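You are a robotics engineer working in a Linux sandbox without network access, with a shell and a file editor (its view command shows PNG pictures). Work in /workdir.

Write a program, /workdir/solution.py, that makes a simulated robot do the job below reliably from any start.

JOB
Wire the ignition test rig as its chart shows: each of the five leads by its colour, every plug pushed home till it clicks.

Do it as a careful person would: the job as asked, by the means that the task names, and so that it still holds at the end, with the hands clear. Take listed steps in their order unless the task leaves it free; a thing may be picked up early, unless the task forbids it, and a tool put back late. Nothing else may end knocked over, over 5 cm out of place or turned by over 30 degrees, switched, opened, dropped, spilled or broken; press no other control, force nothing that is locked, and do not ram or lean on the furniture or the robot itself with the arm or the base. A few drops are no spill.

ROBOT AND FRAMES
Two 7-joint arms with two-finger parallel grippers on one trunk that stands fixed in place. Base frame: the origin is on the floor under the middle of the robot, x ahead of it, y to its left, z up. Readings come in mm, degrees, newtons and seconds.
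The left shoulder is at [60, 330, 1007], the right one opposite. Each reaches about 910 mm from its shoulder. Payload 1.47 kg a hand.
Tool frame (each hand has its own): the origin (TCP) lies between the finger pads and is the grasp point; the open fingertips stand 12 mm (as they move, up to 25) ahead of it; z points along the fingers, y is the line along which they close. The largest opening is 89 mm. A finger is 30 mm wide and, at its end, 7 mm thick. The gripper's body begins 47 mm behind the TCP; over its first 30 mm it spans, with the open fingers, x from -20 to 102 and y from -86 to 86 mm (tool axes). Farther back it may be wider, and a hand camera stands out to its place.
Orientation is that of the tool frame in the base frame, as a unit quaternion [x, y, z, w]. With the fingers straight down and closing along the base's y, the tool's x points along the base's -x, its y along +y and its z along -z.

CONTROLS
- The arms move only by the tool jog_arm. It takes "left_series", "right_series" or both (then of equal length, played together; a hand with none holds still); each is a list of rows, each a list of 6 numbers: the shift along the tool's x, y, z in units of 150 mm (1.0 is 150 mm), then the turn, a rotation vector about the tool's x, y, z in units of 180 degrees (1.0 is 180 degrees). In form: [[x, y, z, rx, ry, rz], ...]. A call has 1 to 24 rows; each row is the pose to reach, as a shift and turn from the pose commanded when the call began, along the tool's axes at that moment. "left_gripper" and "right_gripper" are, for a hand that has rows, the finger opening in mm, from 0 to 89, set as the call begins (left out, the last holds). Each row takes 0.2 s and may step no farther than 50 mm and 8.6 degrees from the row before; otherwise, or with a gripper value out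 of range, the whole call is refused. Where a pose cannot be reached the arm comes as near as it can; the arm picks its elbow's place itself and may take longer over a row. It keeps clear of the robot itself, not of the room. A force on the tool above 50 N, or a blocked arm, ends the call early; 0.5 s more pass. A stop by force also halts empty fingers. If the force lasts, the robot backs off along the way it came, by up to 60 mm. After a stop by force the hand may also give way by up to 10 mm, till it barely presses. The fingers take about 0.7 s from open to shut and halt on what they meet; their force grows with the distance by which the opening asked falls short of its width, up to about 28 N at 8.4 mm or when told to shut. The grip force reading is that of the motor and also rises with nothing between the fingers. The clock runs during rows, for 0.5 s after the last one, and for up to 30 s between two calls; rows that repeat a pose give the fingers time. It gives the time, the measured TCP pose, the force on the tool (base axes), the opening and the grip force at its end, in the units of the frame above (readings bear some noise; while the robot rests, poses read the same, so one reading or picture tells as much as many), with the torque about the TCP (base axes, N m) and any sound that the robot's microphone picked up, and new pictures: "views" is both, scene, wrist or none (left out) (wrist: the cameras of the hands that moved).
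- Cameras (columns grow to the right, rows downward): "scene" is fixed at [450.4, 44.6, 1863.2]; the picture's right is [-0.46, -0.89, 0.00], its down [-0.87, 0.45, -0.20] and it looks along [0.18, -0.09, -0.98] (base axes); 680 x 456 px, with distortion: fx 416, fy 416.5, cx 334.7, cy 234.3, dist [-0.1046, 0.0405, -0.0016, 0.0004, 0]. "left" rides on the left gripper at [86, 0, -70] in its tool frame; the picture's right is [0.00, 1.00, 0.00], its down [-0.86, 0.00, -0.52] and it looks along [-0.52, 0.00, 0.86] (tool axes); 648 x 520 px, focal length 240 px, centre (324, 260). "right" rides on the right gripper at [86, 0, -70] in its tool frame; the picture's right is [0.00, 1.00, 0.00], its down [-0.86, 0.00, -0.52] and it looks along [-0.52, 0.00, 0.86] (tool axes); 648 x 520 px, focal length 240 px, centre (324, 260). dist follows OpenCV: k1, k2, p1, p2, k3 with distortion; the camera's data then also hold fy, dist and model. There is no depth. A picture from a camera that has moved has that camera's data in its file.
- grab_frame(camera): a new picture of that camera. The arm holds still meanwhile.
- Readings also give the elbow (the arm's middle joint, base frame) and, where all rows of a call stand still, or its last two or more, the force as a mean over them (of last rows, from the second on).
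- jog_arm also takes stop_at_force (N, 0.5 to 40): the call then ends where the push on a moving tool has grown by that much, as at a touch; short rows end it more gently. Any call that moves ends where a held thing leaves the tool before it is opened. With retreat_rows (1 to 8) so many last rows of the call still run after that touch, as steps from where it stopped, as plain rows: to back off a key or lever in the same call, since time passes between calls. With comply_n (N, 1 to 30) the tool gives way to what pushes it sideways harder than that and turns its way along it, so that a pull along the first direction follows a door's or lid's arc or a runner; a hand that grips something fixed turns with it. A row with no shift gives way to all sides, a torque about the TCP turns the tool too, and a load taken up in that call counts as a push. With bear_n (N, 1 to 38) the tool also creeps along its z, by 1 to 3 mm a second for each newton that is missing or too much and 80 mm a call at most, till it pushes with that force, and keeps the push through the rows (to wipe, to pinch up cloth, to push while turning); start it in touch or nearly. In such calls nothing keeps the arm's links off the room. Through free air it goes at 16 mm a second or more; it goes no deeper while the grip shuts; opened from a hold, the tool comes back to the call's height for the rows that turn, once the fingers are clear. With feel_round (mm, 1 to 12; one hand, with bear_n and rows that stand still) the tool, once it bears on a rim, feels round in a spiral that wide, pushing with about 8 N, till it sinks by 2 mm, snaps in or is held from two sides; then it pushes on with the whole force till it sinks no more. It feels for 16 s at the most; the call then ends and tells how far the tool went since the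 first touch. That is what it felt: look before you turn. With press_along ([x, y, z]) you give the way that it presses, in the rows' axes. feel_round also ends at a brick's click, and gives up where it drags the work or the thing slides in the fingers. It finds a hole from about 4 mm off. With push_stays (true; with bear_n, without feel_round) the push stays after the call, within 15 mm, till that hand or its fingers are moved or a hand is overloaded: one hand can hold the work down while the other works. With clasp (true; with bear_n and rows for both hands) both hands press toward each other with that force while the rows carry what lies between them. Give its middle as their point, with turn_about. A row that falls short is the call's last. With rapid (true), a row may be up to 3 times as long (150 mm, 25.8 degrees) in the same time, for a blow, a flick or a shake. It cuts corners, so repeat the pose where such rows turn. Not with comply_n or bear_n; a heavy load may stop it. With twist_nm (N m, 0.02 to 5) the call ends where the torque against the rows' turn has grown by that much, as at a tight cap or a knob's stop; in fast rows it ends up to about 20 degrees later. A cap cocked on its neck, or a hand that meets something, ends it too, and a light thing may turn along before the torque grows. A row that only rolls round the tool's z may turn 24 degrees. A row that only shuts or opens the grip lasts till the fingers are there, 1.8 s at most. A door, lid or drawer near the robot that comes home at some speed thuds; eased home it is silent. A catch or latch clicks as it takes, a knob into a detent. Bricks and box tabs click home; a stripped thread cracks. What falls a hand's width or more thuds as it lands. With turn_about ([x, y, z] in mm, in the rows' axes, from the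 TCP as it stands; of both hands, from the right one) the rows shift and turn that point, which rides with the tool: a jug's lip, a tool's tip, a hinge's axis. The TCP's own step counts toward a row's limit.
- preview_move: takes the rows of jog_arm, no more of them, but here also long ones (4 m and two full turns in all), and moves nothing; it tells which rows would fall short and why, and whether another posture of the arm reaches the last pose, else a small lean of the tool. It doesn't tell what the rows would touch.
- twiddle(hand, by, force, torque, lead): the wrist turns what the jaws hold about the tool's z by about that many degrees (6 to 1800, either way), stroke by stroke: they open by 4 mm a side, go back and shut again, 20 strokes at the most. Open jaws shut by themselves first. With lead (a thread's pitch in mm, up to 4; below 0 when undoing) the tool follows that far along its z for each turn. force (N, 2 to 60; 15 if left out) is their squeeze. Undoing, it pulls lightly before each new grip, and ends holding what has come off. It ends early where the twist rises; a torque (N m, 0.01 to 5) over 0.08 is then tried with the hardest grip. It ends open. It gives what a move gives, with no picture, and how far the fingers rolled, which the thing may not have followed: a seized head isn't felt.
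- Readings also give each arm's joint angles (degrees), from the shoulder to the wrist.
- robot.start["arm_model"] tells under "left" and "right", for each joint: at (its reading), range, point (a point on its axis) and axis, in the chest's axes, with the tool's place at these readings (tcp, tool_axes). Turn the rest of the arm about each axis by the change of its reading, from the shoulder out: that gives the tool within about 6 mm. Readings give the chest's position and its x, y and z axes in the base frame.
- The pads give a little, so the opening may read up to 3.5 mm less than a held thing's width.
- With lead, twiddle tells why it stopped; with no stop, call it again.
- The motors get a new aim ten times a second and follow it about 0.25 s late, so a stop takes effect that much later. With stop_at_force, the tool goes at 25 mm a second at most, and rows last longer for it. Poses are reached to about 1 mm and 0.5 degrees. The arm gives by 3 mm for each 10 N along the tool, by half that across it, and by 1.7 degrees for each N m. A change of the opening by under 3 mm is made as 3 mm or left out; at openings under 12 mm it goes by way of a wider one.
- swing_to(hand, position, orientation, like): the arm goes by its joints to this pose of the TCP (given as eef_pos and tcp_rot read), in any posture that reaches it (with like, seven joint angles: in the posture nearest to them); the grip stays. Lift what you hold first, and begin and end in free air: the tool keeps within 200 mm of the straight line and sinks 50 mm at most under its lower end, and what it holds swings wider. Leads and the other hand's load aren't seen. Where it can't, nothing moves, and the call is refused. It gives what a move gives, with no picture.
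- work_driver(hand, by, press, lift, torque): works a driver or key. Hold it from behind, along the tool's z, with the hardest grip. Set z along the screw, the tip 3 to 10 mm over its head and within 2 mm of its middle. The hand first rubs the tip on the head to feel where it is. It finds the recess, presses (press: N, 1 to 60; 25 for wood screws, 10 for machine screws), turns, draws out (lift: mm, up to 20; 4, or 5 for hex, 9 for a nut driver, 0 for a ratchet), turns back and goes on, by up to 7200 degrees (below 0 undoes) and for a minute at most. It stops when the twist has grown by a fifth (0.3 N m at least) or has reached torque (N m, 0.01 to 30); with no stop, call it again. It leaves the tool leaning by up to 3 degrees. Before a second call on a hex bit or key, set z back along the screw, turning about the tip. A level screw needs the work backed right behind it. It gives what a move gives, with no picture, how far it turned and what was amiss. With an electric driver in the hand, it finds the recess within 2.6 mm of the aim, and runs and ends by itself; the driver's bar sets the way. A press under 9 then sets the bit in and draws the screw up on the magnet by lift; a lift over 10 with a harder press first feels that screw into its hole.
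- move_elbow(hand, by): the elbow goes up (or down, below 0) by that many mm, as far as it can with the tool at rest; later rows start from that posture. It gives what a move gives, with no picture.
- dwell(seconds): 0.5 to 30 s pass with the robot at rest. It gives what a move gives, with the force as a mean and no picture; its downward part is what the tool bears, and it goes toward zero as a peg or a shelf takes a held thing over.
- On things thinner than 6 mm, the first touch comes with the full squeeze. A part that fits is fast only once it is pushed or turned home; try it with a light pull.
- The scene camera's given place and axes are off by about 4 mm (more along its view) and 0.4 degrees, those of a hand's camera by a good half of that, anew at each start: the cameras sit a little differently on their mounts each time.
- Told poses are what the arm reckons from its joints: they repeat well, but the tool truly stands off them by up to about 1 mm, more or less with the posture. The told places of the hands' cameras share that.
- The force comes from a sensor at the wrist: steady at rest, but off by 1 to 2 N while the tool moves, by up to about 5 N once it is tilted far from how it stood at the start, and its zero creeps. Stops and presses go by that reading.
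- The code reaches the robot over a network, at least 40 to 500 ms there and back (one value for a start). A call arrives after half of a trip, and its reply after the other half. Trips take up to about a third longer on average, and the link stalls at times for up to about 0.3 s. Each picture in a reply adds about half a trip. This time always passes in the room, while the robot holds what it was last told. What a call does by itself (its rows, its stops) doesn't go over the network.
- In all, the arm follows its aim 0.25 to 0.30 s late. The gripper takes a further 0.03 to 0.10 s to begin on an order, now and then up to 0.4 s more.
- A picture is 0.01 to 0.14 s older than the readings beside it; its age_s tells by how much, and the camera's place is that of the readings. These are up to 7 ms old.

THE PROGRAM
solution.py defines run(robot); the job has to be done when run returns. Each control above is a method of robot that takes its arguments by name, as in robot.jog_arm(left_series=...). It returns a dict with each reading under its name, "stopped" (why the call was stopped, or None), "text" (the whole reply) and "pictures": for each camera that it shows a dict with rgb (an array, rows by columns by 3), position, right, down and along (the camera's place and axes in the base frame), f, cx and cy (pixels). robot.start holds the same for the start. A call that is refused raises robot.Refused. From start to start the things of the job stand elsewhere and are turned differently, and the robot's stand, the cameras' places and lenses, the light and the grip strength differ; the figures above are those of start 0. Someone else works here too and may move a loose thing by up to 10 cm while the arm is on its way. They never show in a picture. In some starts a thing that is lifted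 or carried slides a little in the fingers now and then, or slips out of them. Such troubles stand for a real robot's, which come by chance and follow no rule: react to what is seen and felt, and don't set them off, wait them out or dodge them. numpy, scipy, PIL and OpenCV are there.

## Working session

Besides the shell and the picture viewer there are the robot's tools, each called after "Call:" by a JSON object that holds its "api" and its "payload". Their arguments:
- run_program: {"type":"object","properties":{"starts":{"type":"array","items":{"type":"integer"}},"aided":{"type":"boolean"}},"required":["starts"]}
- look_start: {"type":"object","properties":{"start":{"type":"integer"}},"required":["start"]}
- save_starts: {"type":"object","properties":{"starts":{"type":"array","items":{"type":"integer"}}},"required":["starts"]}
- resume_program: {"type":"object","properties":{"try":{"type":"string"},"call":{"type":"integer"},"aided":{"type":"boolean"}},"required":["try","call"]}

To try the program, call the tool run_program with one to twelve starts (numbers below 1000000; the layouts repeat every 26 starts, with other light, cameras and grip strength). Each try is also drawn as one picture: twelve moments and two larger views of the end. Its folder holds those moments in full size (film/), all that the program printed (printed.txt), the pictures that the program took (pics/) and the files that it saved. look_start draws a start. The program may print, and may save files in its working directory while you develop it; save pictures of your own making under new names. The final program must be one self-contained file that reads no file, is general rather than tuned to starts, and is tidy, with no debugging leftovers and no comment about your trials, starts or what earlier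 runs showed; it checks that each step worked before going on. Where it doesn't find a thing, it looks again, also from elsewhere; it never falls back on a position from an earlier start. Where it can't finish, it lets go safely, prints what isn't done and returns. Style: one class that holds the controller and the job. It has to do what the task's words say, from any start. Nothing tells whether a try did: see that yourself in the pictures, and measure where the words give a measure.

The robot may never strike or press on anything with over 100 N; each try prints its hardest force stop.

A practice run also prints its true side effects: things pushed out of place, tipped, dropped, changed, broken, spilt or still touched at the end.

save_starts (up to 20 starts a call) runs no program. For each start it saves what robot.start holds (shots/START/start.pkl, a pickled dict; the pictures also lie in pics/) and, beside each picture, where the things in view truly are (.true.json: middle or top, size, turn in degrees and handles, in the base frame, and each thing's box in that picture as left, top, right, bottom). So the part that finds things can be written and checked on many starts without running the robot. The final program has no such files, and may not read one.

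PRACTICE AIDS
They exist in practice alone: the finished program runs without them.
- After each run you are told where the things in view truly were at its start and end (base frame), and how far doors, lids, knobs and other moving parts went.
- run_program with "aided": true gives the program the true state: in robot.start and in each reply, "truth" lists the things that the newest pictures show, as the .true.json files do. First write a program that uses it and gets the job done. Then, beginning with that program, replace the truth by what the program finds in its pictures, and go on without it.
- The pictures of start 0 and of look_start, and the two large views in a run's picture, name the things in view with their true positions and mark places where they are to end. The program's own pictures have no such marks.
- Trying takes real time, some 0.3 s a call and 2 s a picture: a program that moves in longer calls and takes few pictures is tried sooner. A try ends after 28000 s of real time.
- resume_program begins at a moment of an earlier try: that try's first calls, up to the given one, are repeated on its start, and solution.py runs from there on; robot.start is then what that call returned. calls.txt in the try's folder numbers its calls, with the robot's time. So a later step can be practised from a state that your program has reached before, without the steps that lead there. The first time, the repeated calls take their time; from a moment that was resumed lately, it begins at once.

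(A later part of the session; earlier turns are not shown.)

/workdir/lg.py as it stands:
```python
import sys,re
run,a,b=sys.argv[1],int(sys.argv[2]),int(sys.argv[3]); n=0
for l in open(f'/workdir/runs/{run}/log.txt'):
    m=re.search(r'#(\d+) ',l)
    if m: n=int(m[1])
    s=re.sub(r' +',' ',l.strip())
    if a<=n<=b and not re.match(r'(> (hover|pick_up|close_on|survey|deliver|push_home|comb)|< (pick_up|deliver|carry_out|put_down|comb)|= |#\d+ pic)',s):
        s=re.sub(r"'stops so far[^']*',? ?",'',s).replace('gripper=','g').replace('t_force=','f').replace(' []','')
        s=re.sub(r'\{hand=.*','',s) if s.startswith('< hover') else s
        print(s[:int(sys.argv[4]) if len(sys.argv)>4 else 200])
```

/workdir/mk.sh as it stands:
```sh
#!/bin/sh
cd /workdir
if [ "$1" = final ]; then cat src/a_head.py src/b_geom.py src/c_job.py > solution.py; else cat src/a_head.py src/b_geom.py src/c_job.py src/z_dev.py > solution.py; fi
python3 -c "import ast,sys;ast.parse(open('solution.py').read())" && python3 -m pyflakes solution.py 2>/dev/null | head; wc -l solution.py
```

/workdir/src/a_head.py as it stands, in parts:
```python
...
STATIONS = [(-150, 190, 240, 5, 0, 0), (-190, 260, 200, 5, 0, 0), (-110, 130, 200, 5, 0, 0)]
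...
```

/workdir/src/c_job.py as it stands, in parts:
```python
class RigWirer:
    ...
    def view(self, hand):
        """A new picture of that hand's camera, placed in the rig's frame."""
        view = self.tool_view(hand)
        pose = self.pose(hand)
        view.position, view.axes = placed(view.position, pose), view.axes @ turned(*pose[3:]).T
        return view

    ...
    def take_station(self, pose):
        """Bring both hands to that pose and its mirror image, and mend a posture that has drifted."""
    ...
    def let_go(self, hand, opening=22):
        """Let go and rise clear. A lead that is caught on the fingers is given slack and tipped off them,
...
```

```bash
cd /workdir && python3 lg.py 026_start143 0 22 170 | grep -v "^< survey" | cut -c1-170; python3 summ.py '026_*' -f | cut -c1-400 | grep -v "< survey"; grep -A14 "> push_on \[[48] " runs/026_start143/log.txt | cut -c1-150 | grep "#"
```

```text
> rise [left 22]
#1 t1240 l [-79.5 0.9 29.1 132.2 -0.1 -0. ] F[0.5, -0.1, 0.3] o21.8 g22.0
#2 t1245 l [-79.6 1.1 115.3 132.2 -0.1 -0. ] F[0.4, 0.0, -0.2] o21.8 f4
#3 t1247 l [-79.6 1.1 115. 132.2 -0. 0.1] F[0.5, -0.3, -0.3] o88.8 g89.0
#4 t1253 l [-108.5 76.3 219.8 132.2 -0.1 -0. ] F[0.5, -0.1, 0.2] o88.8 f4
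< rise True
#5 t1257 l [-149.7 190.3 239.9 5.1 0.2 -0.1] F[0.4, -0.2, 0.2] o23.7 | r [-150.3 -189.8 239.6 -4.9 -0.1 -0. ] F[0.1, -0.6, -0.1] o24.1 g24.0 g24.0
> carry_out [{plug=green(-86,21,135 q0.79 c[0, 0, 0]) hand=left socket=1 path=[] cost=14.8 chore=3.2}]
#8 t1262 l [-81.6 16.5 102.7 135.1 0.2 0.1] F[0.4, -0.2, 0.2] o23.7 | r [-323.8 -433.8 260.2 -9.9 0.1 -0.2] F[0.3, -0.6, -0.1] o24.1 g24.0 g24.0
< hover [green(-85,21,136 q0.88 c[0, 0, 0]) 
#10 t1264 l [-81.1 17. 45. 135.8 0.1 -0.1] F[0.2, -0.2, 0.4] o23.7 g24.0
#11 t1266 l [-80.1 16.6 25. 135.8 0.1 -0.1] F[0.2, 0.0, 0.8] o23.7 f2.5
#12 t1268 l [-80. 16.6 25.1 135.8 0.1 -0.1] F[0.3, -0.1, 0.5] o23.7
#13 t1269 l [-80. 16.8 25.2 135.8 -0.5 -0.1] F[0.4, 0.0, 0.8] o12.9 g0.0
< close_on [-6. 0. 19.1]
#14 t1282 l [-118.6 201.5 96.1 8.4 0. 0.2] F[0.2, -0.4, 0.1] o12.9 f6
#15 t1287 l [-45.6 215.5 55.8 -0.1 -0.1 0.1] F[0.3, -0.2, 0.2] o12.9 f6
~ held_tilt [0.4 True]
~ held_middle [0.0 None] [-7. -0. 19.1]
#17 t1288 l [-43.6 214.4 55.6 -0.1 -0.1 0.1] F[0.1, -0.3, 0.3] o12.9 f6
#18 t1290 l [-41.2 215. 56.6 -0.1 -0.1 0.1] F[0.4, -0.1, 0.1] o12.9 f6
#19 t1292 l [-29.1 214.7 55.6 0.4 -0. -0.2] F[3.0, -0.5, -0.8] o12.9 f6
#20 t1295 l [-20.7 215. 55.7 0.3 -0.2 -0.2] F[-0.3, -0.2, -0.4] o12.9 f19.855162961296724 ['heard: snap']
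< push_home True
> rise [left 22]
#21 t1297 l [-20.7 215. 55.7 0.3 -0.2 -0.2] F[0.3, -0.1, 0.2] o21.5 g22.0
#22 t1300 l [-23.4 215.2 114.9 0.4 -0.2 -0.2] F[0.3, -0.3, 0.3] o21.5 f4
== 026_start143 t 1727 | seated 10
  #5 green(-86,21,135 q0.79 c[0, 0, 0]) l>1 H:q0.88 z19.1 t0.4 OK
  #25 green(-128,-172,-83 q0.82 c[0, 0, 0]) r>5 H:q0.86 z19.1 slack DOWN slack
  #43 REPLUG [1] TAKE[1] POP t-0.5 OK
  #61 CHECK_SEATS [] [ 0. 0.2 -0.2 0. -1. inf 0.5 0.2 1.5 0. ] +El
  #70 green(-171,-124,-67 q0.83 c[0, 5, 107]) r>5 H:q0.85 G-13 c[16, 96] z22.9 t-1.5 OK
  #89 CHECK_SEATS [] [ 0.5 0.5 -0.8 0. -0.5 0.5 1. 0.5 1. 0. ] TAKE[0] TAKE[1] TAKE[2] TAKE[3] TAKE[4] TAKE[5] TAKE[6] TAKE[7] TAKE[8] TAKE[9] [ 0. 0. -0.5 0. 0. 0. 0.5 0.5 1. -0.5]
      #128 t1597 l [-27.3  62.5  85.2  -0.4  -0.    0.2] F[0.1, 0.1, 0.6] o22.6 | r [-323.5 -433.8  260.2  -10.    -0.     0.2] F[0.4, -0.5, -0.3] o22
      #129 t1599 l [-28.3  61.6  56.3   0.2   0.1   0.2] F[0.1, -0.1, 0.7] o22.6 t_force=4 
      #130 t1600 l [-28.4  61.7  56.3   0.2   0.1   0.2] F[-0.6, 0.3, 0.6] o12.9 gripper=0.0 
    #131 t1602 l [-27.4  61.6  55.6   0.2  -0.5   0.2] F[-0.8, 0.2, 0.7] o12.9 t_force=22.1 
      #132 t1604 l [-26.9  61.8  55.6   0.2  -0.1  -0.2] F[0.2, 0.1, 0.8] o21.5 gripper=22.0 
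      #133 t1607 l [-29.7  61.9 115.3   0.2  -0.1  -0.2] F[0.2, 0.0, 0.5] o21.5 t_force=4 
      #134 t1609 l [-29.7  62.  115.2   0.2  -0.1  -0.2] F[0.1, 0.0, 0.5] o88.8 gripper=89.0 
      #135 t1615 l [-78.2 112.9 219.8   0.2  -0.1  -0.2] F[0.1, 0.1, 0.5] o88.8 t_force=4 
      #160 t1680 l [-324.7  405.9  259.6   10.2   -0.1   -0.3] F[0.0, 0.1, 0.4] o22.6 | r [ -27.  -262.6   85.9    0.1    0.1    0.2] F[0.8, -0.5, -0.
      #161 t1682 r [ -28.9 -262.9   55.5    0.1    0.1    0.2] F[0.5, -0.4, 0.1] o21.5 t_force=4 
      #162 t1684 r [ -28.8 -262.8   55.9    0.1   -0.3   -0.1] F[0.5, -0.3, 0.7] o12.9 gripper=0.0 
    #163 t1686 r [ -27.8 -262.2   55.1   -0.    -0.7   -0.2] F[-2.0, 0.3, 0.5] o12.9 t_force=22.08895664208557 
      #164 t1687 r [ -27.4 -263.    56.2   -0.     0.    -0.3] F[0.5, -0.3, -0.1] o21.5 gripper=22.0 
      #165 t1691 r [ -30.6 -262.6  114.6   -0.     0.    -0.3] F[0.7, -0.5, -0.2] o21.5 t_force=4 
      #166 t1693 r [ -30.6 -262.6  114.5   -0.     0.    -0.3] F[0.7, -0.5, -0.2] o88.8 gripper=89.0 
      #167 t1698 r [ -77.8 -234.1  220.6   -0.     0.    -0.3] F[0.6, -0.3, -0.3] o88.8 t_force=4 
```

```bash
cd /workdir && cat > /tmp/e1.py <<'E'
w.let_go('left')
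w.take_station(STATIONS[0])
w.view('left')
E
python3 mkres.py 023_start143 503 /tmp/e1.py
```

```text
[0, 2, 3, 4, 6, 7, 8, 9] {'l': 64.1, 'r': -5.2}
```

Call:
{"api": "resume_program", "payload": {"try": "023_start143", "call": 503}}

```text
start 143: the program ran to its end; ended at 1272 s after 11 calls; force stops 1, the hardest at 73 N; side effects: none; picture: runs/027_start143/film.png
truly, at the start (base frame, mm): black lead middle [570.0, 70.0, 746.0]; black plug middle [613.0, 334.0, 746.0], turned -27.0 degrees; black plug middle [566.0, -201.0, 746.0], turned 174.0 degrees; blue lead middle [606.0, -124.0, 744.0]; blue plug middle [553.0, 116.0, 747.0], turned 5.0 degrees; blue plug middle [681.0, -359.0, 746.0], turned 15.0 degrees; red lead middle [600.0, 193.0, 744.0]; red plug middle [642.0, 412.0, 746.0], turned -4.0 degrees; red plug middle [569.0, -28.0, 747.0], turned -152.0 degrees; green lead middle [613.0, -106.0, 742.0]; green plug middle [635.0, 117.0, 746.0], turned 2.0 degrees; green plug middle [589.0, -330.0, 746.0], turned -176.0 degrees; yellow lead middle [676.0, 157.0, 743.0]; yellow plug middle [687.0, 351.0, 746.0], turned -4.0 degrees; yellow plug middle [663.0, -37.0, 746.0], turned 176.0 degrees
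truly, at the end (base frame, mm): black lead middle [664.0, -57.0, 787.0]; black plug middle [710.0, 75.0, 777.0], turned -90.0 degrees; black plug middle [711.0, -249.0, 777.0], turned 89.0 degrees; blue lead middle [607.0, -3.0, 752.0]; blue plug middle [712.0, 115.0, 777.0], turned -91.0 degrees; blue plug middle [712.0, -158.0, 777.0], turned 93.0 degrees; red lead middle [604.0, -176.0, 755.0]; red plug middle [712.0, -67.0, 777.0], turned -91.0 degrees; red plug middle [712.0, -294.0, 777.0], turned 90.0 degrees; green lead middle [613.0, -113.0, 743.0]; green plug middle [638.0, 35.0, 747.0], turned 46.0 degrees; green plug middle [591.0, -303.0, 747.0], turned 0.0 degrees; yellow lead middle [646.0, 204.0, 757.0]; yellow plug middle [712.0, 320.0, 777.0], turned -91.0 degrees; yellow plug middle [712.0, 155.0, 777.0], turned -90.0 degrees
seated 8
```

```bash
cd /workdir && d=$(ls -d runs/*_start143 | tail -1); cat $d/log.txt | cut -c1-200
```

```text
> rise [left 22]
  #1 t1251 l [-119.3   73.5  149.6   63.8   -1.1    2.2] F[6.3, -10.7, -11.5] o23.7 gripper=22.0 ['stops so far: 1, the hardest at 73 N']
  #2 t1253 l [-119.1   74.1  147.7   63.8   -1.1    2.3] F[8.3, -11.3, -13.4] o23.7 t_force=4 ['stops so far: 1, the hardest at 73 N']
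  #3 t1256 l [-120.1   71.8  142.4   63.1   -1.4    3.2] F[1.4, -0.4, -4.5] o88.4 gripper=89.0 ['stops so far: 1, the hardest at 73 N']
  #4 t1258 l [-120.1   69.3  142.1   62.9   -1.3    2.9] F[4.1, -5.3, -6.7] o23.3 gripper=22.0 ['stops so far: 1, the hardest at 73 N']
< rise False
> slacken [left]
  #5 t1260 l [-96.   52.  152.9  64.7  -1.1   1.8] F[1.9, -0.2, -4.9] o22.6 t_force=11.700746227100382 ['stops so far: 1, the hardest at 73 N']
< slacken None
> rise [left 22]
  #6 t1261 l [-96.   51.9 152.9  64.7  -1.1   1.8] F[1.9, -0.2, -5.0] o22.6 gripper=22.0 ['stops so far: 1, the hardest at 73 N']
  #7 t1263 l [-96.   51.9 152.9  64.7  -1.1   1.8] F[1.8, -0.2, -5.1] o22.6 t_force=4 ['stops so far: 1, the hardest at 73 N']
  #8 t1265 l [-95.8  51.9 152.9  64.7  -0.9   1.8] F[0.3, -0.1, 0.3] o88.8 gripper=89.0 ['stops so far: 1, the hardest at 73 N']
  #9 t1269 l [-118.1  106.4  221.2   64.6   -0.6    1. ] F[0.3, -0.3, 0.3] o88.8 t_force=4 ['stops so far: 1, the hardest at 73 N']
< rise True
#10 t1272 l [-149.9  190.   240.2    5.1   -0.1    0. ] F[0.5, -0.2, 0.3] o23.7 | r [-150.6 -190.   240.    -5.2   -0.2   -0.1] F[0.3, -0.4, -0.1] o24.1 gripper=24.0 gripper=24.0 ['stops so far: 1, th
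#11 pic left
```

```bash
cd /workdir && cat > /tmp/e1.py <<'E'
real=w.rise
w.rise=lambda hand, opening: real(hand, opening) and False
w.let_go('left')
w.take_station(STATIONS[0])
w.view('left')
E
python3 mkres.py 023_start143 502 /tmp/e1.py
```

```text
[0, 2, 3, 4, 6, 7, 8, 9] {'l': 132.2, 'r': -10.0}
```

Call:
{"api": "resume_program", "payload": {"try": "023_start143", "call": 502}}

```text
start 143: the program ran to its end; ended at 1341 s after 31 calls; force stops 0; side effects: none; picture: runs/028_start143/film.png
truly, at the start (base frame, mm): black lead middle [570.0, 70.0, 746.0]; black plug middle [613.0, 334.0, 746.0], turned -27.0 degrees; black plug middle [566.0, -201.0, 746.0], turned 174.0 degrees; blue lead middle [606.0, -124.0, 744.0]; blue plug middle [553.0, 116.0, 747.0], turned 5.0 degrees; blue plug middle [681.0, -359.0, 746.0], turned 15.0 degrees; red lead middle [600.0, 193.0, 744.0]; red plug middle [642.0, 412.0, 746.0], turned -4.0 degrees; red plug middle [569.0, -28.0, 747.0], turned -152.0 degrees; green lead middle [613.0, -106.0, 742.0]; green plug middle [635.0, 117.0, 746.0], turned 2.0 degrees; green plug middle [589.0, -330.0, 746.0], turned -176.0 degrees; yellow lead middle [676.0, 157.0, 743.0]; yellow plug middle [687.0, 351.0, 746.0], turned -4.0 degrees; yellow plug middle [663.0, -37.0, 746.0], turned 176.0 degrees
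truly, at the end (base frame, mm): black lead middle [658.0, -56.0, 783.0]; black plug middle [711.0, 75.0, 777.0], turned -89.0 degrees; black plug middle [712.0, -250.0, 777.0], turned 89.0 degrees; blue lead middle [607.0, -3.0, 752.0]; blue plug middle [712.0, 115.0, 777.0], turned -91.0 degrees; blue plug middle [712.0, -158.0, 777.0], turned 93.0 degrees; red lead middle [604.0, -176.0, 755.0]; red plug middle [712.0, -67.0, 777.0], turned -91.0 degrees; red plug middle [712.0, -294.0, 777.0], turned 90.0 degrees; green lead middle [613.0, -113.0, 743.0]; green plug middle [638.0, 35.0, 747.0], turned 46.0 degrees; green plug middle [591.0, -303.0, 747.0], turned 0.0 degrees; yellow lead middle [646.0, 204.0, 757.0]; yellow plug middle [712.0, 320.0, 777.0], turned -91.0 degrees; yellow plug middle [712.0, 155.0, 777.0], turned -90.0 degrees
seated 8
```

```bash
cd /workdir && d=$(ls -d runs/*_start143 | tail -1); cat $d/log.txt | grep -v "slacken" | cut -c1-160; ./mk.sh
```

```text
> rise [left 22]
  #1 t1248 l [-79.3   1.3 115.  132.1  -0.2   0.2] F[0.3, 0.1, -0.3] o22.6 gripper=22.0 
  #2 t1250 l [-79.3   1.3 115.  132.1  -0.2   0.2] F[0.4, 0.0, -0.2] o22.6 t_force=4 
  #3 t1251 l [-79.2   1.3 114.7 132.1  -0.2   0.2] F[0.2, -0.2, -0.2] o88.8 gripper=89.0 
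  #4 t1258 l [-108.6   75.8  220.6  132.1   -0.2    0.2] F[0.4, -0.1, 0.2] o88.8 t_force=4 
< rise True
> rise [left 22]
  #5 t1259 l [-108.4   76.   220.3  132.1   -0.2   -0.3] F[0.4, -0.4, 0.1] o21.5 gripper=22.0 
  #6 t1261 l [-108.4   76.   220.3  132.1   -0.2   -0.3] F[0.3, -0.2, 0.2] o21.5 t_force=4 
  #7 t1262 l [-108.4   76.   220.3  132.1   -0.2   -0.3] F[0.3, -0.3, 0.1] o88.8 gripper=89.0 
  #8 t1265 l [-125.5  121.9  220.   132.2   -0.     0.1] F[0.3, -0.1, 0.3] o88.8 t_force=4 
< rise True
#9 t1272 l [-125.   121.5  115.   132.3    0.2   44.8] F[0.6, 0.0, 0.2] o88.8 t_force=6 gripper=89.0 
> rise [left 22]
  #10 t1274 l [-125.1  121.5  114.9  132.3    0.2   44.8] F[0.6, 0.1, 0.3] o21.5 gripper=22.0 
  #11 t1276 l [-125.1  121.5  114.8  132.3    0.2   44.8] F[0.6, 0.0, 0.3] o21.5 t_force=4 
  #12 t1277 l [-125.4  121.5  115.9  132.3    0.2   44.8] F[0.5, 0.1, 0.2] o88.4 gripper=89.0 
  #13 t1283 l [-134.8  150.   219.5  132.1   -0.3   27. ] F[0.4, 0.0, 0.2] o88.4 t_force=4 
< rise True
#14 t1290 l [-134.9  149.2  115.6  132.2    0.1  -45. ] F[0.5, -0.5, 0.6] o88.4 t_force=6 gripper=89.0 
> rise [left 22]
  #15 t1291 l [-134.9  149.2  115.6  132.2    0.1  -45. ] F[0.5, -0.5, 0.7] o22.6 gripper=22.0 
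  #16 t1293 l [-134.9  149.2  115.6  132.2    0.1  -45. ] F[0.4, -0.5, 0.8] o22.6 t_force=4 
  #17 t1295 l [-134.9  149.2  115.6  132.2    0.1  -45. ] F[0.5, -0.5, 0.6] o88.8 gripper=89.0 
  #18 t1300 l [-141.1  165.3  219.8  132.     0.1  -27.2] F[0.3, -0.4, 0.3] o88.8 t_force=4 
< rise True
> rise [left 22]
  #19 t1302 l [-141.1  165.3  219.7  132.     0.   -27.1] F[0.4, -0.4, 0.4] o21.5 gripper=22.0 
  #20 t1303 l [-141.1  165.3  219.7  132.     0.   -27.1] F[0.3, -0.4, 0.3] o21.5 t_force=4 
  #21 t1305 l [-141.1  165.3  219.7  131.9    0.2  -27.1] F[0.3, -0.5, 0.4] o88.4 gripper=89.0 
  #22 t1306 l [-144.7  175.8  220.   132.3    0.1  -16.2] F[0.3, -0.3, 0.4] o88.4 t_force=4 
< rise True
#23 t1313 l [-144.4  175.5  114.7  132.1   -0.3   44.9] F[0.5, 0.1, 0.4] o88.4 t_force=6 gripper=89.0 
> rise [left 22]
  #24 t1315 l [-144.4  175.6  114.8  132.1   -0.3   44.9] F[0.5, 0.1, 0.5] o22.6 gripper=22.0 
  #25 t1317 l [-144.4  175.5  114.8  132.1   -0.3   44.9] F[0.5, 0.1, 0.3] o22.6 t_force=4 
  #26 t1318 l [-144.4  175.5  114.8  132.1   -0.3   44.9] F[0.5, 0.1, 0.5] o88.8 gripper=89.0 
  #27 t1324 l [-146.2  181.5  219.9  132.1   -0.1   27.3] F[0.6, 0.1, 0.4] o88.8 t_force=4 
< rise True
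#28 t1331 l [-145.9  181.7  115.3  131.9    0.1  -45.2] F[0.4, -0.5, 0.8] o88.8 t_force=6 gripper=89.0 
#29 t1336 l [-267.7  181.7  115.3  131.9    0.    -0.1] F[0.5, -0.3, 0.2] o88.8 t_force=30 gripper=89.0 
#30 t1341 l [-150.   190.5  239.7    5.4    0.2   -0.1] F[0.3, -0.1, 0.5] o23.7 | r [-150.3 -189.5  239.9   -4.9   -0.1   -0.1] F[0.4, -0.6, -0.3] o24.1 gripper
#31 pic left
1330 solution.py
```

```bash
cd /workdir; ls; wc -l src/*; cat mk.sh
```

```text
ba0.py
ba1.py
base.py
cal.pkl
crop.py
ih1.py
ih2.py
ih3.py
ih4.py
inh.py
lay.py
layouts.pkl
lg.py
m0.py
m1.py
m2.py
m3.py
mk.sh
mk_collect.py
mkres.py
mt.py
mt2.py
offl.py
pics
reach.py
rig0.py
runs
see.py
shots
solution.py
src
src_v1
src_v2
src_v3
src_v4
src_v5
start0
summ.py
t1.py
t2.py
t3.py
t4.py
t5.py
t6.py
t7.py
t8.py
t9.py
truth0.pkl
tv1.py
v
x1.py
   69 src/a_head.py
  423 src/b_geom.py
  777 src/c_job.py
   61 src/z_dev.py
 1330 total
#!/bin/sh
cd /workdir
if [ "$1" = final ]; then cat src/a_head.py src/b_geom.py src/c_job.py > solution.py; else cat src/a_head.py src/b_geom.py src/c_job.py src/z_dev.py > solution.py; fi
python3 -c "import ast,sys;ast.parse(open('solution.py').read())" && python3 -m pyflakes solution.py 2>/dev/null | head; wc -l solution.py
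```

```bash
cd /workdir; cat src/a_head.py; cat src/c_job.py | head -420
```

```text
"""Wire the ignition test rig as its chart shows.

Lengths are in mm, angles in degrees, forces in newtons. Once the rig is found, all places are
in its frame: x is 0 at the socket face and grows into the rig, y is 0 at the middle of the
socket row and grows to the left, z is 0 on the bench. A pose is (x, y, z, yaw, pitch, roll).
"""
from collections import Counter
from itertools import combinations, product
from types import SimpleNamespace

import cv2
import numpy as np
from scipy import ndimage, optimize
from scipy.spatial.transform import Rotation

# The robot.
SIDES = {"left": 1, "right": -1}
SHOULDER = np.array([60.0, 330.0, 1007.0])
ARM_SPAN, WRIST_BACK, WRIST_OFFSET = 648.8, 247.0, 76.0
WRIST_MIDDLE, WRIST_SWING = 148.0, 170.0
ELBOW_OUT = [-63.0, 54.0, 105.0, 117.0, -52.0, 88.0, -122.0]
POSTURE_DRIFT = 24.0
FINGER_TIP = 25.2
FINGER_HALF_WIDTH, FINGER_THICKNESS = 15.0, 7.5
# A finger and its links, from the tip upward: (how far out from the pad, tool z).
FINGER_OUTLINE = [(7.5, 25.2), (10.5, 13), (14.5, 13), (15.5, -10), (17.5, -20), (39.5, -35),
                  (48.5, -45), (53.5, -47)]
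HAND_BODY = np.array([[-20, -50, -50], [102, 50, -50]], float)
# A hand's camera in the tool: its place, and its picture's right, down and line of sight.
CAMERA_PLACE = np.array([86.0, 0.0, -70.5])
CAMERA_AXES = np.array([[0, 1, 0], [-0.856, 0, -0.517], [-0.517, 0, 0.856]])

# The rig: its sockets from left to right, and boxes (lowest and highest corner) round its parts.
SOCKET_Y = np.array([307.0, 215.0, 142.0, 102.0, 62.0, -16.0, -80.0, -171.0, -263.0, -307.0])
SOCKET_Z = 36.9
RIG_BOXES = np.array([[[-9, -347, 0], [150, 359, 4]],
                      [[0, -331, 0], [55, 344, 68]],
                      [[50, -347, 0], [320, 359, 135]]], float)
# The bench top in front of the rig and beside it (lowest and highest x and y).
BENCH = np.array([[-268.0, -470.0], [120.0, 480.0]])

# A plug, along its axis from the middle of the barrel toward the pin.
PLUG_RADIUS = 6.5
BARREL_END, PIN_TIP, SLEEVE_END = 15.0, 29.0, -25.0
PUSH = 23.0
# How much longer a lead is, from plug to plug, than its sockets lie apart.
LEAD_SLACK = 223.0
# The barrel's upper front edge and the sleeve's end as a camera sees them: (along, above).
PLUG_MARKS = np.array([[14.5, 6.1], [-26.4, 0.0]])

# Places to grip a plug at: (how far along it, cost). From the first two it can be pushed home.
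GRIPS = [(-6.0, 0.0), (-13.0, 1.5), (4.0, 6.0), (13.0, 6.0), (21.0, 6.5), (-21.0, 6.5)]
USUAL_HOLD, REAR_HOLD = (np.array([along, 0.0, FINGER_TIP - PLUG_RADIUS]) for along, _ in GRIPS[:2])
# Ways to stand over a lying plug: (lean about its axis, finger opening, cost).
STANCES = [(0, 24, 0.0), (0, 19, 0.7), (5, 19, 1.5), (-5, 19, 1.5), (10, 19, 3.0), (-10, 19, 3.0),
           (14, 18, 7.0), (-14, 18, 7.0)]
# A plug is carried along the rig so far from it and so high.
CARRY_X, CARRY_Z = -115.0, 76.0
# Heights at which a hand is above the sockets, and above the reach of a lead that is plugged in.
LOW_Z, CLEAR_Z = 115.0, 220.0
# Poses of the left hand from which the bench is searched; the right hand mirrors them.
STATIONS = [(-150, 190, 240, 5, 0, 0), (-190, 260, 200, 5, 0, 0), (-110, 130, 200, 5, 0, 0)]

# The leads' hues against the bench, as log(red / green) and log(yellow / blue).
HUES = {"red": (1.05, 0.42), "yellow": (0.02, 0.8), "green": (-0.72, 0.02), "blue": (-0.5, -1.0)}
COLOURS = [*HUES, "black"]
# How much red, green and blue the chart's inks take from its paper.
INKS = {"red": (0.1, 0.8, 0.8), "yellow": (0.0, 0.1, 0.75), "green": (0.75, 0.3, 0.7),
        "blue": (0.75, 0.55, 0.05), "black": (0.8, 0.8, 0.8)}


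class RigWirer:
    """Finds the rig, reads its chart and plugs in the leads, one plug at a time."""

    def __init__(self, robot):
        self.robot = robot
        self.readings = dict(robot.start)
        self.heard = Counter()
        self.rig_yaw = 0.0
        self.origin = {hand: np.zeros(3) for hand in SIDES}
        self.mount = {hand: np.zeros(6) for hand in SIDES}
        self.wrist_yaw = {hand: 0.0 for hand in SIDES}
        self.postures = {}
        self.chart = ()
        self.seated = set()
        self.tops = []
        self.setbacks = []
        self.misses = Counter()
        self.troubles = Counter()
        self.relaid = Counter()

    # Moving and looking.

    def rig_axes(self):
        return Rotation.from_euler("z", self.rig_yaw, degrees=True).as_matrix()

    def pose(self, hand):
        place = (self.readings[f"{hand}_eef_pos"] - self.origin[hand]) @ self.rig_axes()
        axes = self.rig_axes().T @ Rotation.from_quat(self.readings[f"{hand}_tcp_rot"]).as_matrix()
        yaw, roll, dip = Rotation.from_matrix(axes @ turned(0).T).as_euler("ZXY", degrees=True)
        return np.array([*place, self.wrist_yaw[hand] + wrap(yaw - self.wrist_yaw[hand]), -dip, roll])

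    def force(self, hand):
        return self.readings[f"{hand}_wrist_force"] @ self.rig_axes()

    def note(self, reply):
        self.readings.update(reply)
        self.heard.update(sound for line in reply["text"].splitlines() if "heard" in line
                          for sound in ("snap", "pop") if sound in line)

    def move(self, paths, grip=None, step=45.0, **options):
        """Lead hands along their paths, and tell whether they got to the end."""
        while True:
            paths = {hand: in_steps(self.pose(hand), path, step) for hand, path in paths.items()}
            count = min(max(map(len, paths.values())), 21)
            goals, call = {}, dict(options)
            for hand, poses in paths.items():
                rows = (poses[:count] + [poses[:count][-1]] * 24)[:count + 2]
                call[f"{hand}_series"] = [as_row(self.pose(hand), pose) for pose in rows]
                if grip is not None:
                    call[f"{hand}_gripper"] = float(grip)
                goals[hand] = rows[-1]
            try:
                reply = self.robot.jog_arm(**call)
            except self.robot.Refused:
                return False
            self.note(reply)
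            self.wrist_yaw.update({hand: goal[3] for hand, goal in goals.items()})
            if reply["stopped"] or any(np.abs(self.pose(hand) - goal).max() > 5 for hand, goal in goals.items()):
                return False
            paths = {hand: poses[count:] for hand, poses in paths.items() if poses[count:]}
            if not paths:
                return True

    def shift(self, hand, by, **options):
        return self.move({hand: [self.pose(hand) + np.pad(by, (0, 3))]}, **options)

    def set_grip(self, hand, opening):
        self.move({hand: [self.pose(hand)]}, grip=opening)

    def tool_view(self, hand):
        """A new picture of that hand's camera, placed in the tool's frame."""
        self.note(self.robot.grab_frame(camera=hand))
        picture = self.readings["pictures"][hand]
        view = SimpleNamespace(hand=hand, rgb=np.ascontiguousarray(picture["rgb"], np.uint8), f=picture["f"],
                               centre=np.array([picture["cx"], picture["cy"]]) - 0.5,
                               position=CAMERA_PLACE, axes=CAMERA_AXES)
        return remounted(view, self.mount[hand])

    def view(self, hand):
        """A new picture of that hand's camera, placed in the rig's frame."""
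        view = self.tool_view(hand)
        pose = self.pose(hand)
        view.position, view.axes = placed(view.position, pose), view.axes @ turned(*pose[3:]).T
        return view

    def travel(self, paths, grip):
        """Lead empty hands along their paths; if one is held back, free it and go on."""
        if self.move(paths, grip):
            return True
        if self.readings["stopped"]:
            self.let_go(max(paths, key=lambda hand: np.linalg.norm(self.force(hand))))
        return self.move({hand: path[-1:] for hand, path in paths.items()}, grip)

    def look_from(self, pose):
        """Both hands' views, from that pose and its mirror image."""
        self.move(mirrored(pose), grip=89)
        return [self.view(hand) for hand in SIDES]

    def from_shoulder(self, hand, place):
        return self.origin[hand] + self.rig_axes() @ place - SHOULDER * (1, SIDES[hand], 1)

    def spare_reach(self, hand, pose):
        """How much farther than that pose the arm could stretch."""
        axis = self.rig_axes() @ turned(*pose[3:])[:, 2]
        wrist = self.from_shoulder(hand, pose[:3]) - WRIST_BACK * axis
        along = wrist @ axis
        return ARM_SPAN - np.hypot(along, np.linalg.norm(wrist - along * axis) - WRIST_OFFSET)

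    def wrist_turn(self, hand, place, yaw):
        """The yaw nearest to that one which this wrist can take, counted the way round that it turns."""
        x, y, _ = self.from_shoulder(hand, place)
        middle = np.degrees(np.arctan2(y, x)) - self.rig_yaw + WRIST_MIDDLE * SIDES[hand]
        return middle + np.clip(wrap(yaw - middle), -WRIST_SWING, WRIST_SWING)

    def parked(self, hand):
        place = (np.array([400.0, 420.0 * SIDES[hand], 1000.0]) - self.origin[hand]) @ self.rig_axes()
        return np.array([*place, 10.0 * SIDES[hand], 0.0, 0.0])

    def approach(self, hand, path, grip):
        """Lead one hand along a path while the other makes room."""
        return self.travel({other: path if other == hand else [self.parked(other)] for other in SIDES}, grip)

    def spread_elbow(self, hand):
        """Bring an arm into the posture that leaves its wrist the most room to turn."""
        for y in (260.0, 360.0):
            try:
                self.note(self.robot.swing_to(hand=hand, position=[440.0, SIDES[hand] * y, 1030.0],
                                              orientation=[0.0, 1.0, 0.0, 0.0], like=ELBOW_OUT))
            except self.robot.Refused:
                continue
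            self.wrist_yaw[hand] = 0.0
            return

    def take_station(self, pose):
        """Bring both hands to that pose and its mirror image, and mend a posture that has drifted."""
        self.travel(mirrored(pose), 24)
        for hand in SIDES:
            angles = np.array(self.readings[f"{hand}_joint angles"])
            if np.abs(angles - self.postures.setdefault((hand, pose), angles)).max() > POSTURE_DRIFT:
                self.spread_elbow(hand)
                self.travel({hand: mirrored(pose)[hand]}, 24)

    # Finding the rig and reading its chart.

    def find_rig(self):
        for pose in ((480, 170, 930, 0, 25, 0), (440, 250, 970, 0, 30, 0), (500, 130, 900, 0, 20, 0),
                     (400, 170, 930, 0, 30, 0)):
            count, *row = max(match_socket_row(view, find_dots(view.rgb)) for view in self.look_from(pose))
            if count > 6:
                self.origin = {hand: np.array(row[:3]) - (0, 0, SOCKET_Z) for hand in SIDES}
                self.rig_yaw = row[3]
                return True
        return False

    def feel_bench(self, hand):
        """How far above its supposed place that hand feels the bench, at a spot free of leads."""
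        spots = bench_spots()
        costs = 200 * crowding(self.tops, None, spots)
        costs += [distance(spot, (-170, 190 * SIDES[hand])) / 30 for spot in spots]
        pose = np.array([*spots[costs.argmin(), :2], FINGER_TIP, 0, 0, 0])
        self.approach(hand, [advanced(pose, -110), advanced(pose, -20)], 24)
        self.move({hand: [advanced(pose, 20)]}, step=2, stop_at_force=2.5)
        height = self.pose(hand)[2] - FINGER_TIP
        self.move({hand: [advanced(pose, -130)]})
        return height

    def calibrate(self):
        """Fit the rig's place and the cameras' seats to the feel of the bench and close views of the sockets."""
        self.map_bench(STATIONS[0])
        heights = {hand: self.feel_bench(hand) for hand in SIDES}
        views = []
        for pose in ((-150, 170, 190, 0, 20, 0), (-75, 215, 100, 8, 22, 0), (-120, 150, 115, 40, 0, 0),
                     (-100, 230, 105, 85, 0, 0), (-130, 190, 130, 5, 0, 0)):
            views += self.look_from(pose)
        dots = [np.vstack([find_dots(view.rgb), (-99, -99)]) for view in views]
        spread = np.array([20, 20, 20, 2] + 2 * [0.6, 0.6, 0.6, 1.5, 1.5, 2, 0.25, 0.25, 0.25])

        def of_hand(fit, hand):
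            return fit[4:13] if hand == "left" else fit[13:]

        def expected(fit, view):
            own = of_hand(fit, view.hand)
            sockets = fit[:3] + own[:3] + (0, 0, SOCKET_Z) + SOCKET_Y[:, None] * heading(fit[3] + 90)
            return project(remounted(view, own[3:]), sockets)

        def misfit(fit, pairs):
            errors = [(expected(fit, view)[sockets] - pixels).ravel() / 0.3 for view, sockets, pixels in pairs]
            felt = [(fit[2] + of_hand(fit, hand)[2] - height) / 0.15 for hand, height in heights.items()]
            return np.concatenate([*errors, felt, fit / spread])

        fit = np.zeros(len(spread))
        for tolerance in (9, 5, 2.5, 1.5):
            pairs = []
            for view, found in zip(views, dots):
                apart = np.linalg.norm(expected(fit, view)[:, None] - found, axis=2)
                sockets = np.flatnonzero(apart.min(axis=1) < tolerance)
                pairs.append((view, sockets, found[apart[sockets].argmin(axis=1)]))
            fit = optimize.least_squares(misfit, fit, loss="soft_l1", args=(pairs,)).x
        if any(sum(len(sockets) for view, sockets, _ in pairs if view.hand == hand) < 10 for hand in SIDES):
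            return False
        for hand in SIDES:
            self.origin[hand] = self.origin[hand] + self.rig_axes() @ (fit[:3] + of_hand(fit, hand)[:3])
            self.mount[hand] = of_hand(fit, hand)[3:]
        self.rig_yaw += fit[3]
        return True

    def read_chart(self):
        votes = Counter()
        for pose in ((-80, 130, 360, 0, 55, 0), (-120, 160, 340, 0, 60, 0), (-60, 130, 330, 0, 62, 0)):
            for view in self.look_from(pose):
                votes += read_terminals(view.rgb)
            for colours, count in votes.most_common(1):
                if count >= 6 and count > 0.7 * sum(votes.values()):
                    self.chart = colours
                    return True
        return False

    # Finding the loose plugs.

    def obstacles(self, *sockets):
        return np.array([*RIG_BOXES, *map(seated_box, self.seated.union(sockets))])

    def map_area(self, hand, area, cell, boxes):
        """What that hand's camera shows of an area, apart from what its fingers and those boxes hide."""
        top = top_view(self.view(hand), area, cell)
        for box in boxes:
            hide(top, corners(box))
        for side in SIDES.values():
            finger = finger_points(self.readings[f"{hand}_opening"], side)
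            hide(top, placed(finger[finger[:, 2] > -21], self.pose(hand)))
        separate_colours(top)
        return top

    def map_bench(self, pose):
        self.take_station(pose)
        self.tops = [self.map_area(hand, np.clip(BENCH, (-np.inf, low), (np.inf, high)), 1.25, self.obstacles())
                     for hand, low, high in (("left", -90, np.inf), ("right", -np.inf, 90))]

    def sockets(self, colour, seated=False):
        return [socket for socket, name in enumerate(self.chart)
                if name == colour and (socket in self.seated) == seated]

    def all_seated(self):
        return len(self.seated) == len(self.chart)

    def lead_length(self, colour):
        return np.ptp(SOCKET_Y[[name == colour for name in self.chart]]) + LEAD_SLACK

    def missed(self, colour):
        """Whether that lead's next plug has failed to go into its socket before."""
        return any(self.misses[hand, socket] for hand in SIDES for socket in self.sockets(colour))

    def note_setback(self, plug, hand, grasp, cost):
        """Remember a try at a plug, so that the next one there is made in another way."""
        costs = {other: cost + (other == hand) * (1 if grasp else 7) for other in SIDES}
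        self.setbacks.append(SimpleNamespace(colour=plug.colour, middle=plug.middle, costs=costs,
                                             grip=grasp and grasp.held[0]))

    def setbacks_at(self, plug):
        return [setback for setback in self.setbacks
                if setback.colour == plug.colour and distance(setback.middle, plug.middle) < 25]

    def survey(self, pose):
        """The loose plugs that the two cameras see from that pose."""
        self.map_bench(pose)
        plugs = []
        for colour in COLOURS:
            found = []
            for plug in sorted((plug for top in self.tops for plug in find_lying_plugs(top, colour)),
                               key=lambda plug: 0.06 * len(self.setbacks_at(plug)) - plug.quality):
                if all(distance(plug.middle, other.middle) > 14 for other in found):
                    found.append(plug)
            found = found[:len(self.sockets(colour))]
            for plug in found:
                plug.partner = next((other for other in found if other is not plug), None)
            plugs += found
        return plugs

    # Choosing the next step.

    def grasp(self, hand, plug, grip, boxes, spare):
        """The best stance for that hand to take a lying plug at that place along it, or None."""
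        yaw = self.wrist_turn(hand, plug.middle, plug.yaw)
        for lean, opening, cost in STANCES:
            lowest = (opening / 2 + FINGER_THICKNESS) * abs(np.sin(np.radians(lean)))
            held = np.array([grip, 0.0, FINGER_TIP - (PLUG_RADIUS - lowest) / np.cos(np.radians(lean))])
            pose = holding(held, plug.middle, yaw, lean)
            reach = self.spare_reach(hand, pose)
            if reach > 6 * spare and room(placed(hand_points(opening), pose), boxes) > spare:
                cost += (yaw / 130) ** 2 + 0.4 * abs(wrap(yaw - plug.yaw)) + 2 * ramp(reach, 35, 10)
                return SimpleNamespace(hand=hand, pose=pose, held=held, opening=opening, upright=lean == 0, cost=cost)
        return None

    def best_grasp(self, hand, plug, boxes, spare):
        """The grasp that best keeps clear of other leads and of what went wrong before, or None."""
        grasps = []
        for grip, cost in GRIPS:
            grasp = self.grasp(hand, plug, grip, boxes, spare)
            if grasp:
                first, grasp.between, second = clutter(plug, grip)
                grasp.beside = max(first, second)
                grasp.cost += cost + 14 * ramp(grasp.between, 12, 40)
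                grasp.cost += sum(2.5 * ramp(part, 10, 40) + part / 50 for part in (first, second))
                grasp.cost += sum(past.costs[hand] + 5 * (past.grip == grip) for past in self.setbacks_at(plug))
                grasp.cost += 2.5 * (self.missed(plug.colour) and grip == USUAL_HOLD[0])
                grasps.append(grasp)
        return min(grasps, key=lambda grasp: grasp.cost, default=None)

    def hardship(self, plug, boxes, hands=tuple(SIDES)):
        """What it costs to take a plug with the best of those hands."""
        grasps = [self.grasp(hand, plug, USUAL_HOLD[0], boxes, 2.5) for hand in hands]
        return min([grasp.cost for grasp in grasps if grasp] + [25.0])

    def roll_for(self, hand, socket):
        """The least roll about the plug with which that hand reaches a socket, or None."""
        for roll in -SIDES[hand] * np.arange(0, 31, 10):
            if self.spare_reach(hand, holding(USUAL_HOLD, seat(socket), 0, roll)) > 22:
                return roll
        return None

    def takers(self, socket):
        return [hand for hand in SIDES if self.roll_for(hand, socket) is not None]

    def effort(self, hand, plug, socket, boxes):
        """What it costs that hand to take a plug and bring it to the socket, or to the other hand."""
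        grasp, roll = self.best_grasp(hand, plug, boxes, 2.5), self.roll_for(hand, socket)
        return grasp.cost + (7.0 if roll is None else abs(roll) / 20) if grasp else np.inf

    def clear_spot(self, hand, colour, socket, near):
        """How to lay a plug, not far from the pose `near`, so that it is easy to take to its socket."""
        spots, boxes, takers = bench_spots(), self.obstacles(), self.takers(socket)
        costs = 200 * crowding(self.tops, colour, spots) + [distance(spot, near) / 30 for spot in spots]
        for other in self.sockets(colour, seated=True):
            costs += 50 * ramp(np.linalg.norm(spots - seat(other), axis=1) - self.lead_length(colour), -110, -60)
        best = SimpleNamespace(middle=near[:3], yaw=near[3], cost=np.inf)
        for k, turn in product(np.argsort(costs), (0, 30, -30, 60, -60, 90, -90)):
            if costs[k] + abs(turn) / 25 < best.cost:
                plug = SimpleNamespace(middle=spots[k], yaw=self.wrist_turn(hand, spots[k], near[3] + turn))
                plug.cost = costs[k] + abs(plug.yaw - near[3]) / 25 + self.hardship(plug, boxes, takers)
                grasp = plug.cost < best.cost and self.grasp(hand, plug, USUAL_HOLD[0], boxes, 2.5)
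                if grasp and grasp.upright:
                    best = plug
        return best

    def hoist(self, hand, colour, socket):
        """A path for the hand that lifts a lead off the others and, on the way to that socket, lays
        its far end along the bench's front edge; with the cost of taking it from there."""
        length, boxes = self.lead_length(colour), self.obstacles(socket)
        last = next(other for other, name in enumerate(self.chart) if name == colour and other != socket)
        takers = self.takers(last)
        spots = bench_spots()
        ways = [SimpleNamespace(path=[], cost=np.inf)]
        for spot, crowd in zip(spots, crowding(self.tops, colour, spots)):
            aside = SOCKET_Y[socket] - spot[1]
            if spot[0] > BENCH[0, 0] + 95 or not 120 < length - np.hypot(spot[0] - CARRY_X, aside) < 220:
                continue
            side, run = np.sign(aside), abs(aside) - 40
            for lift in (170, 120, 70):
                path = [np.array([spot[0], spot[1] + side * along, length + above, 0, pitch, 0])
                        for along, above, pitch in ((-70, lift, 65), (0, 0, 50), (run, -run, 30))]
                if self.spare_reach(hand, path[0]) > 20:
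                    cost = 80 * crowd + self.hardship(SimpleNamespace(middle=spot, yaw=-90 * side), boxes, takers)
                    cost += abs(spot[0] - BENCH[0, 0] - 65) / 20 + abs(spot[1] - SOCKET_Y[last]) / 150
                    ways.append(SimpleNamespace(path=path, cost=cost + (170 - lift) / 50))
                    break
        return min(ways, key=lambda way: way.cost)

    def harm(self, plug, socket, plugs):
        """What it costs the other leads when that plug goes next; leads close to the rig go first."""
        sockets = self.sockets(plug.colour)
        others = [other for other in plugs if other.colour != plug.colour]
        cost = sum(self.hardship(other, self.obstacles(socket)) - self.hardship(other, self.obstacles())
                   for other in others if other.middle[0] > -130)
        if len(sockets) == 2:
            high, low = SOCKET_Y[sockets]
            cost += 8 + 1.5 * sum(low - 25 < other.middle[1] < high + 25 and other.middle[0] > -190 for other in others)
        nearest = max(other.middle[0] for other in (plug, plug.partner) if other)
        return cost - 0.03 * nearest - 8 * ramp(nearest, -75, -25)

    def sequel(self, plug, socket):
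        """What it costs later when a lead's first plug goes straight to that socket.

        A lead that is folded far back hooks round the leads that lie on it.
        """
        if plug.partner is None:
            return 30.0
        last = next(other for other in self.sockets(plug.colour) if other != socket)
        cost = 18 * ramp((plug.middle[1] - SOCKET_Y[socket]) * np.sign(last - socket), 115, 230)
        after = self.obstacles(socket)
        moved = dragged(plug.partner, seat(socket) - (60, 0, 0), self.lead_length(plug.colour) - 50)
        if moved:
            return cost + 2 + 80 * crowding(self.tops, plug.colour, moved.middle[None])[0] + self.hardship(moved, after)
        return cost + min([self.effort(hand, plug.partner, last, after) for hand in SIDES] + [30.0])

    def plans(self, plug, plugs):
        """Every way to bring a loose plug to its socket, with its cost; a plan without a hand is to
        lay the lead anew. A plan's chore is the part of its cost that putting it off would not save."""
        colour, sockets = plug.colour, self.sockets(plug.colour)
        if plug.partner:
            socket = sockets[0 if plug.middle[1] > plug.partner.middle[1] else 1]
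        else:
            socket = min(sockets, key=lambda socket: abs(SOCKET_Y[socket] - plug.middle[1]))
        cost = self.harm(plug, socket, plugs)
        anew = 15 + 4 * self.relaid[colour] if len(sockets) == 1 else 55 + 12 * self.relaid[colour]
        yield SimpleNamespace(plug=plug, hand=None, cost=cost + anew, chore=0.0)
        cost += 20 * max(0.62 - plug.quality, 0) + self.troubles[colour]
        later = self.sequel(plug, socket) if len(sockets) == 2 else 0.0
        for hand in SIDES:
            own = cost + self.effort(hand, plug, socket, self.obstacles()) + 4 * self.misses[hand, socket]
            ways = [([], later)]
            if own < np.inf and later > 10:
                hoist = self.hoist(hand, colour, socket)
                ways.append((hoist.path, 10 + hoist.cost))
            for path, chore in ways:
                yield SimpleNamespace(plug=plug, hand=hand, socket=socket, path=path, cost=own + chore, chore=chore)

    def next_plan(self, plugs):
        """The best plan for the lead that should go next, or None if no plug is in sight."""
```

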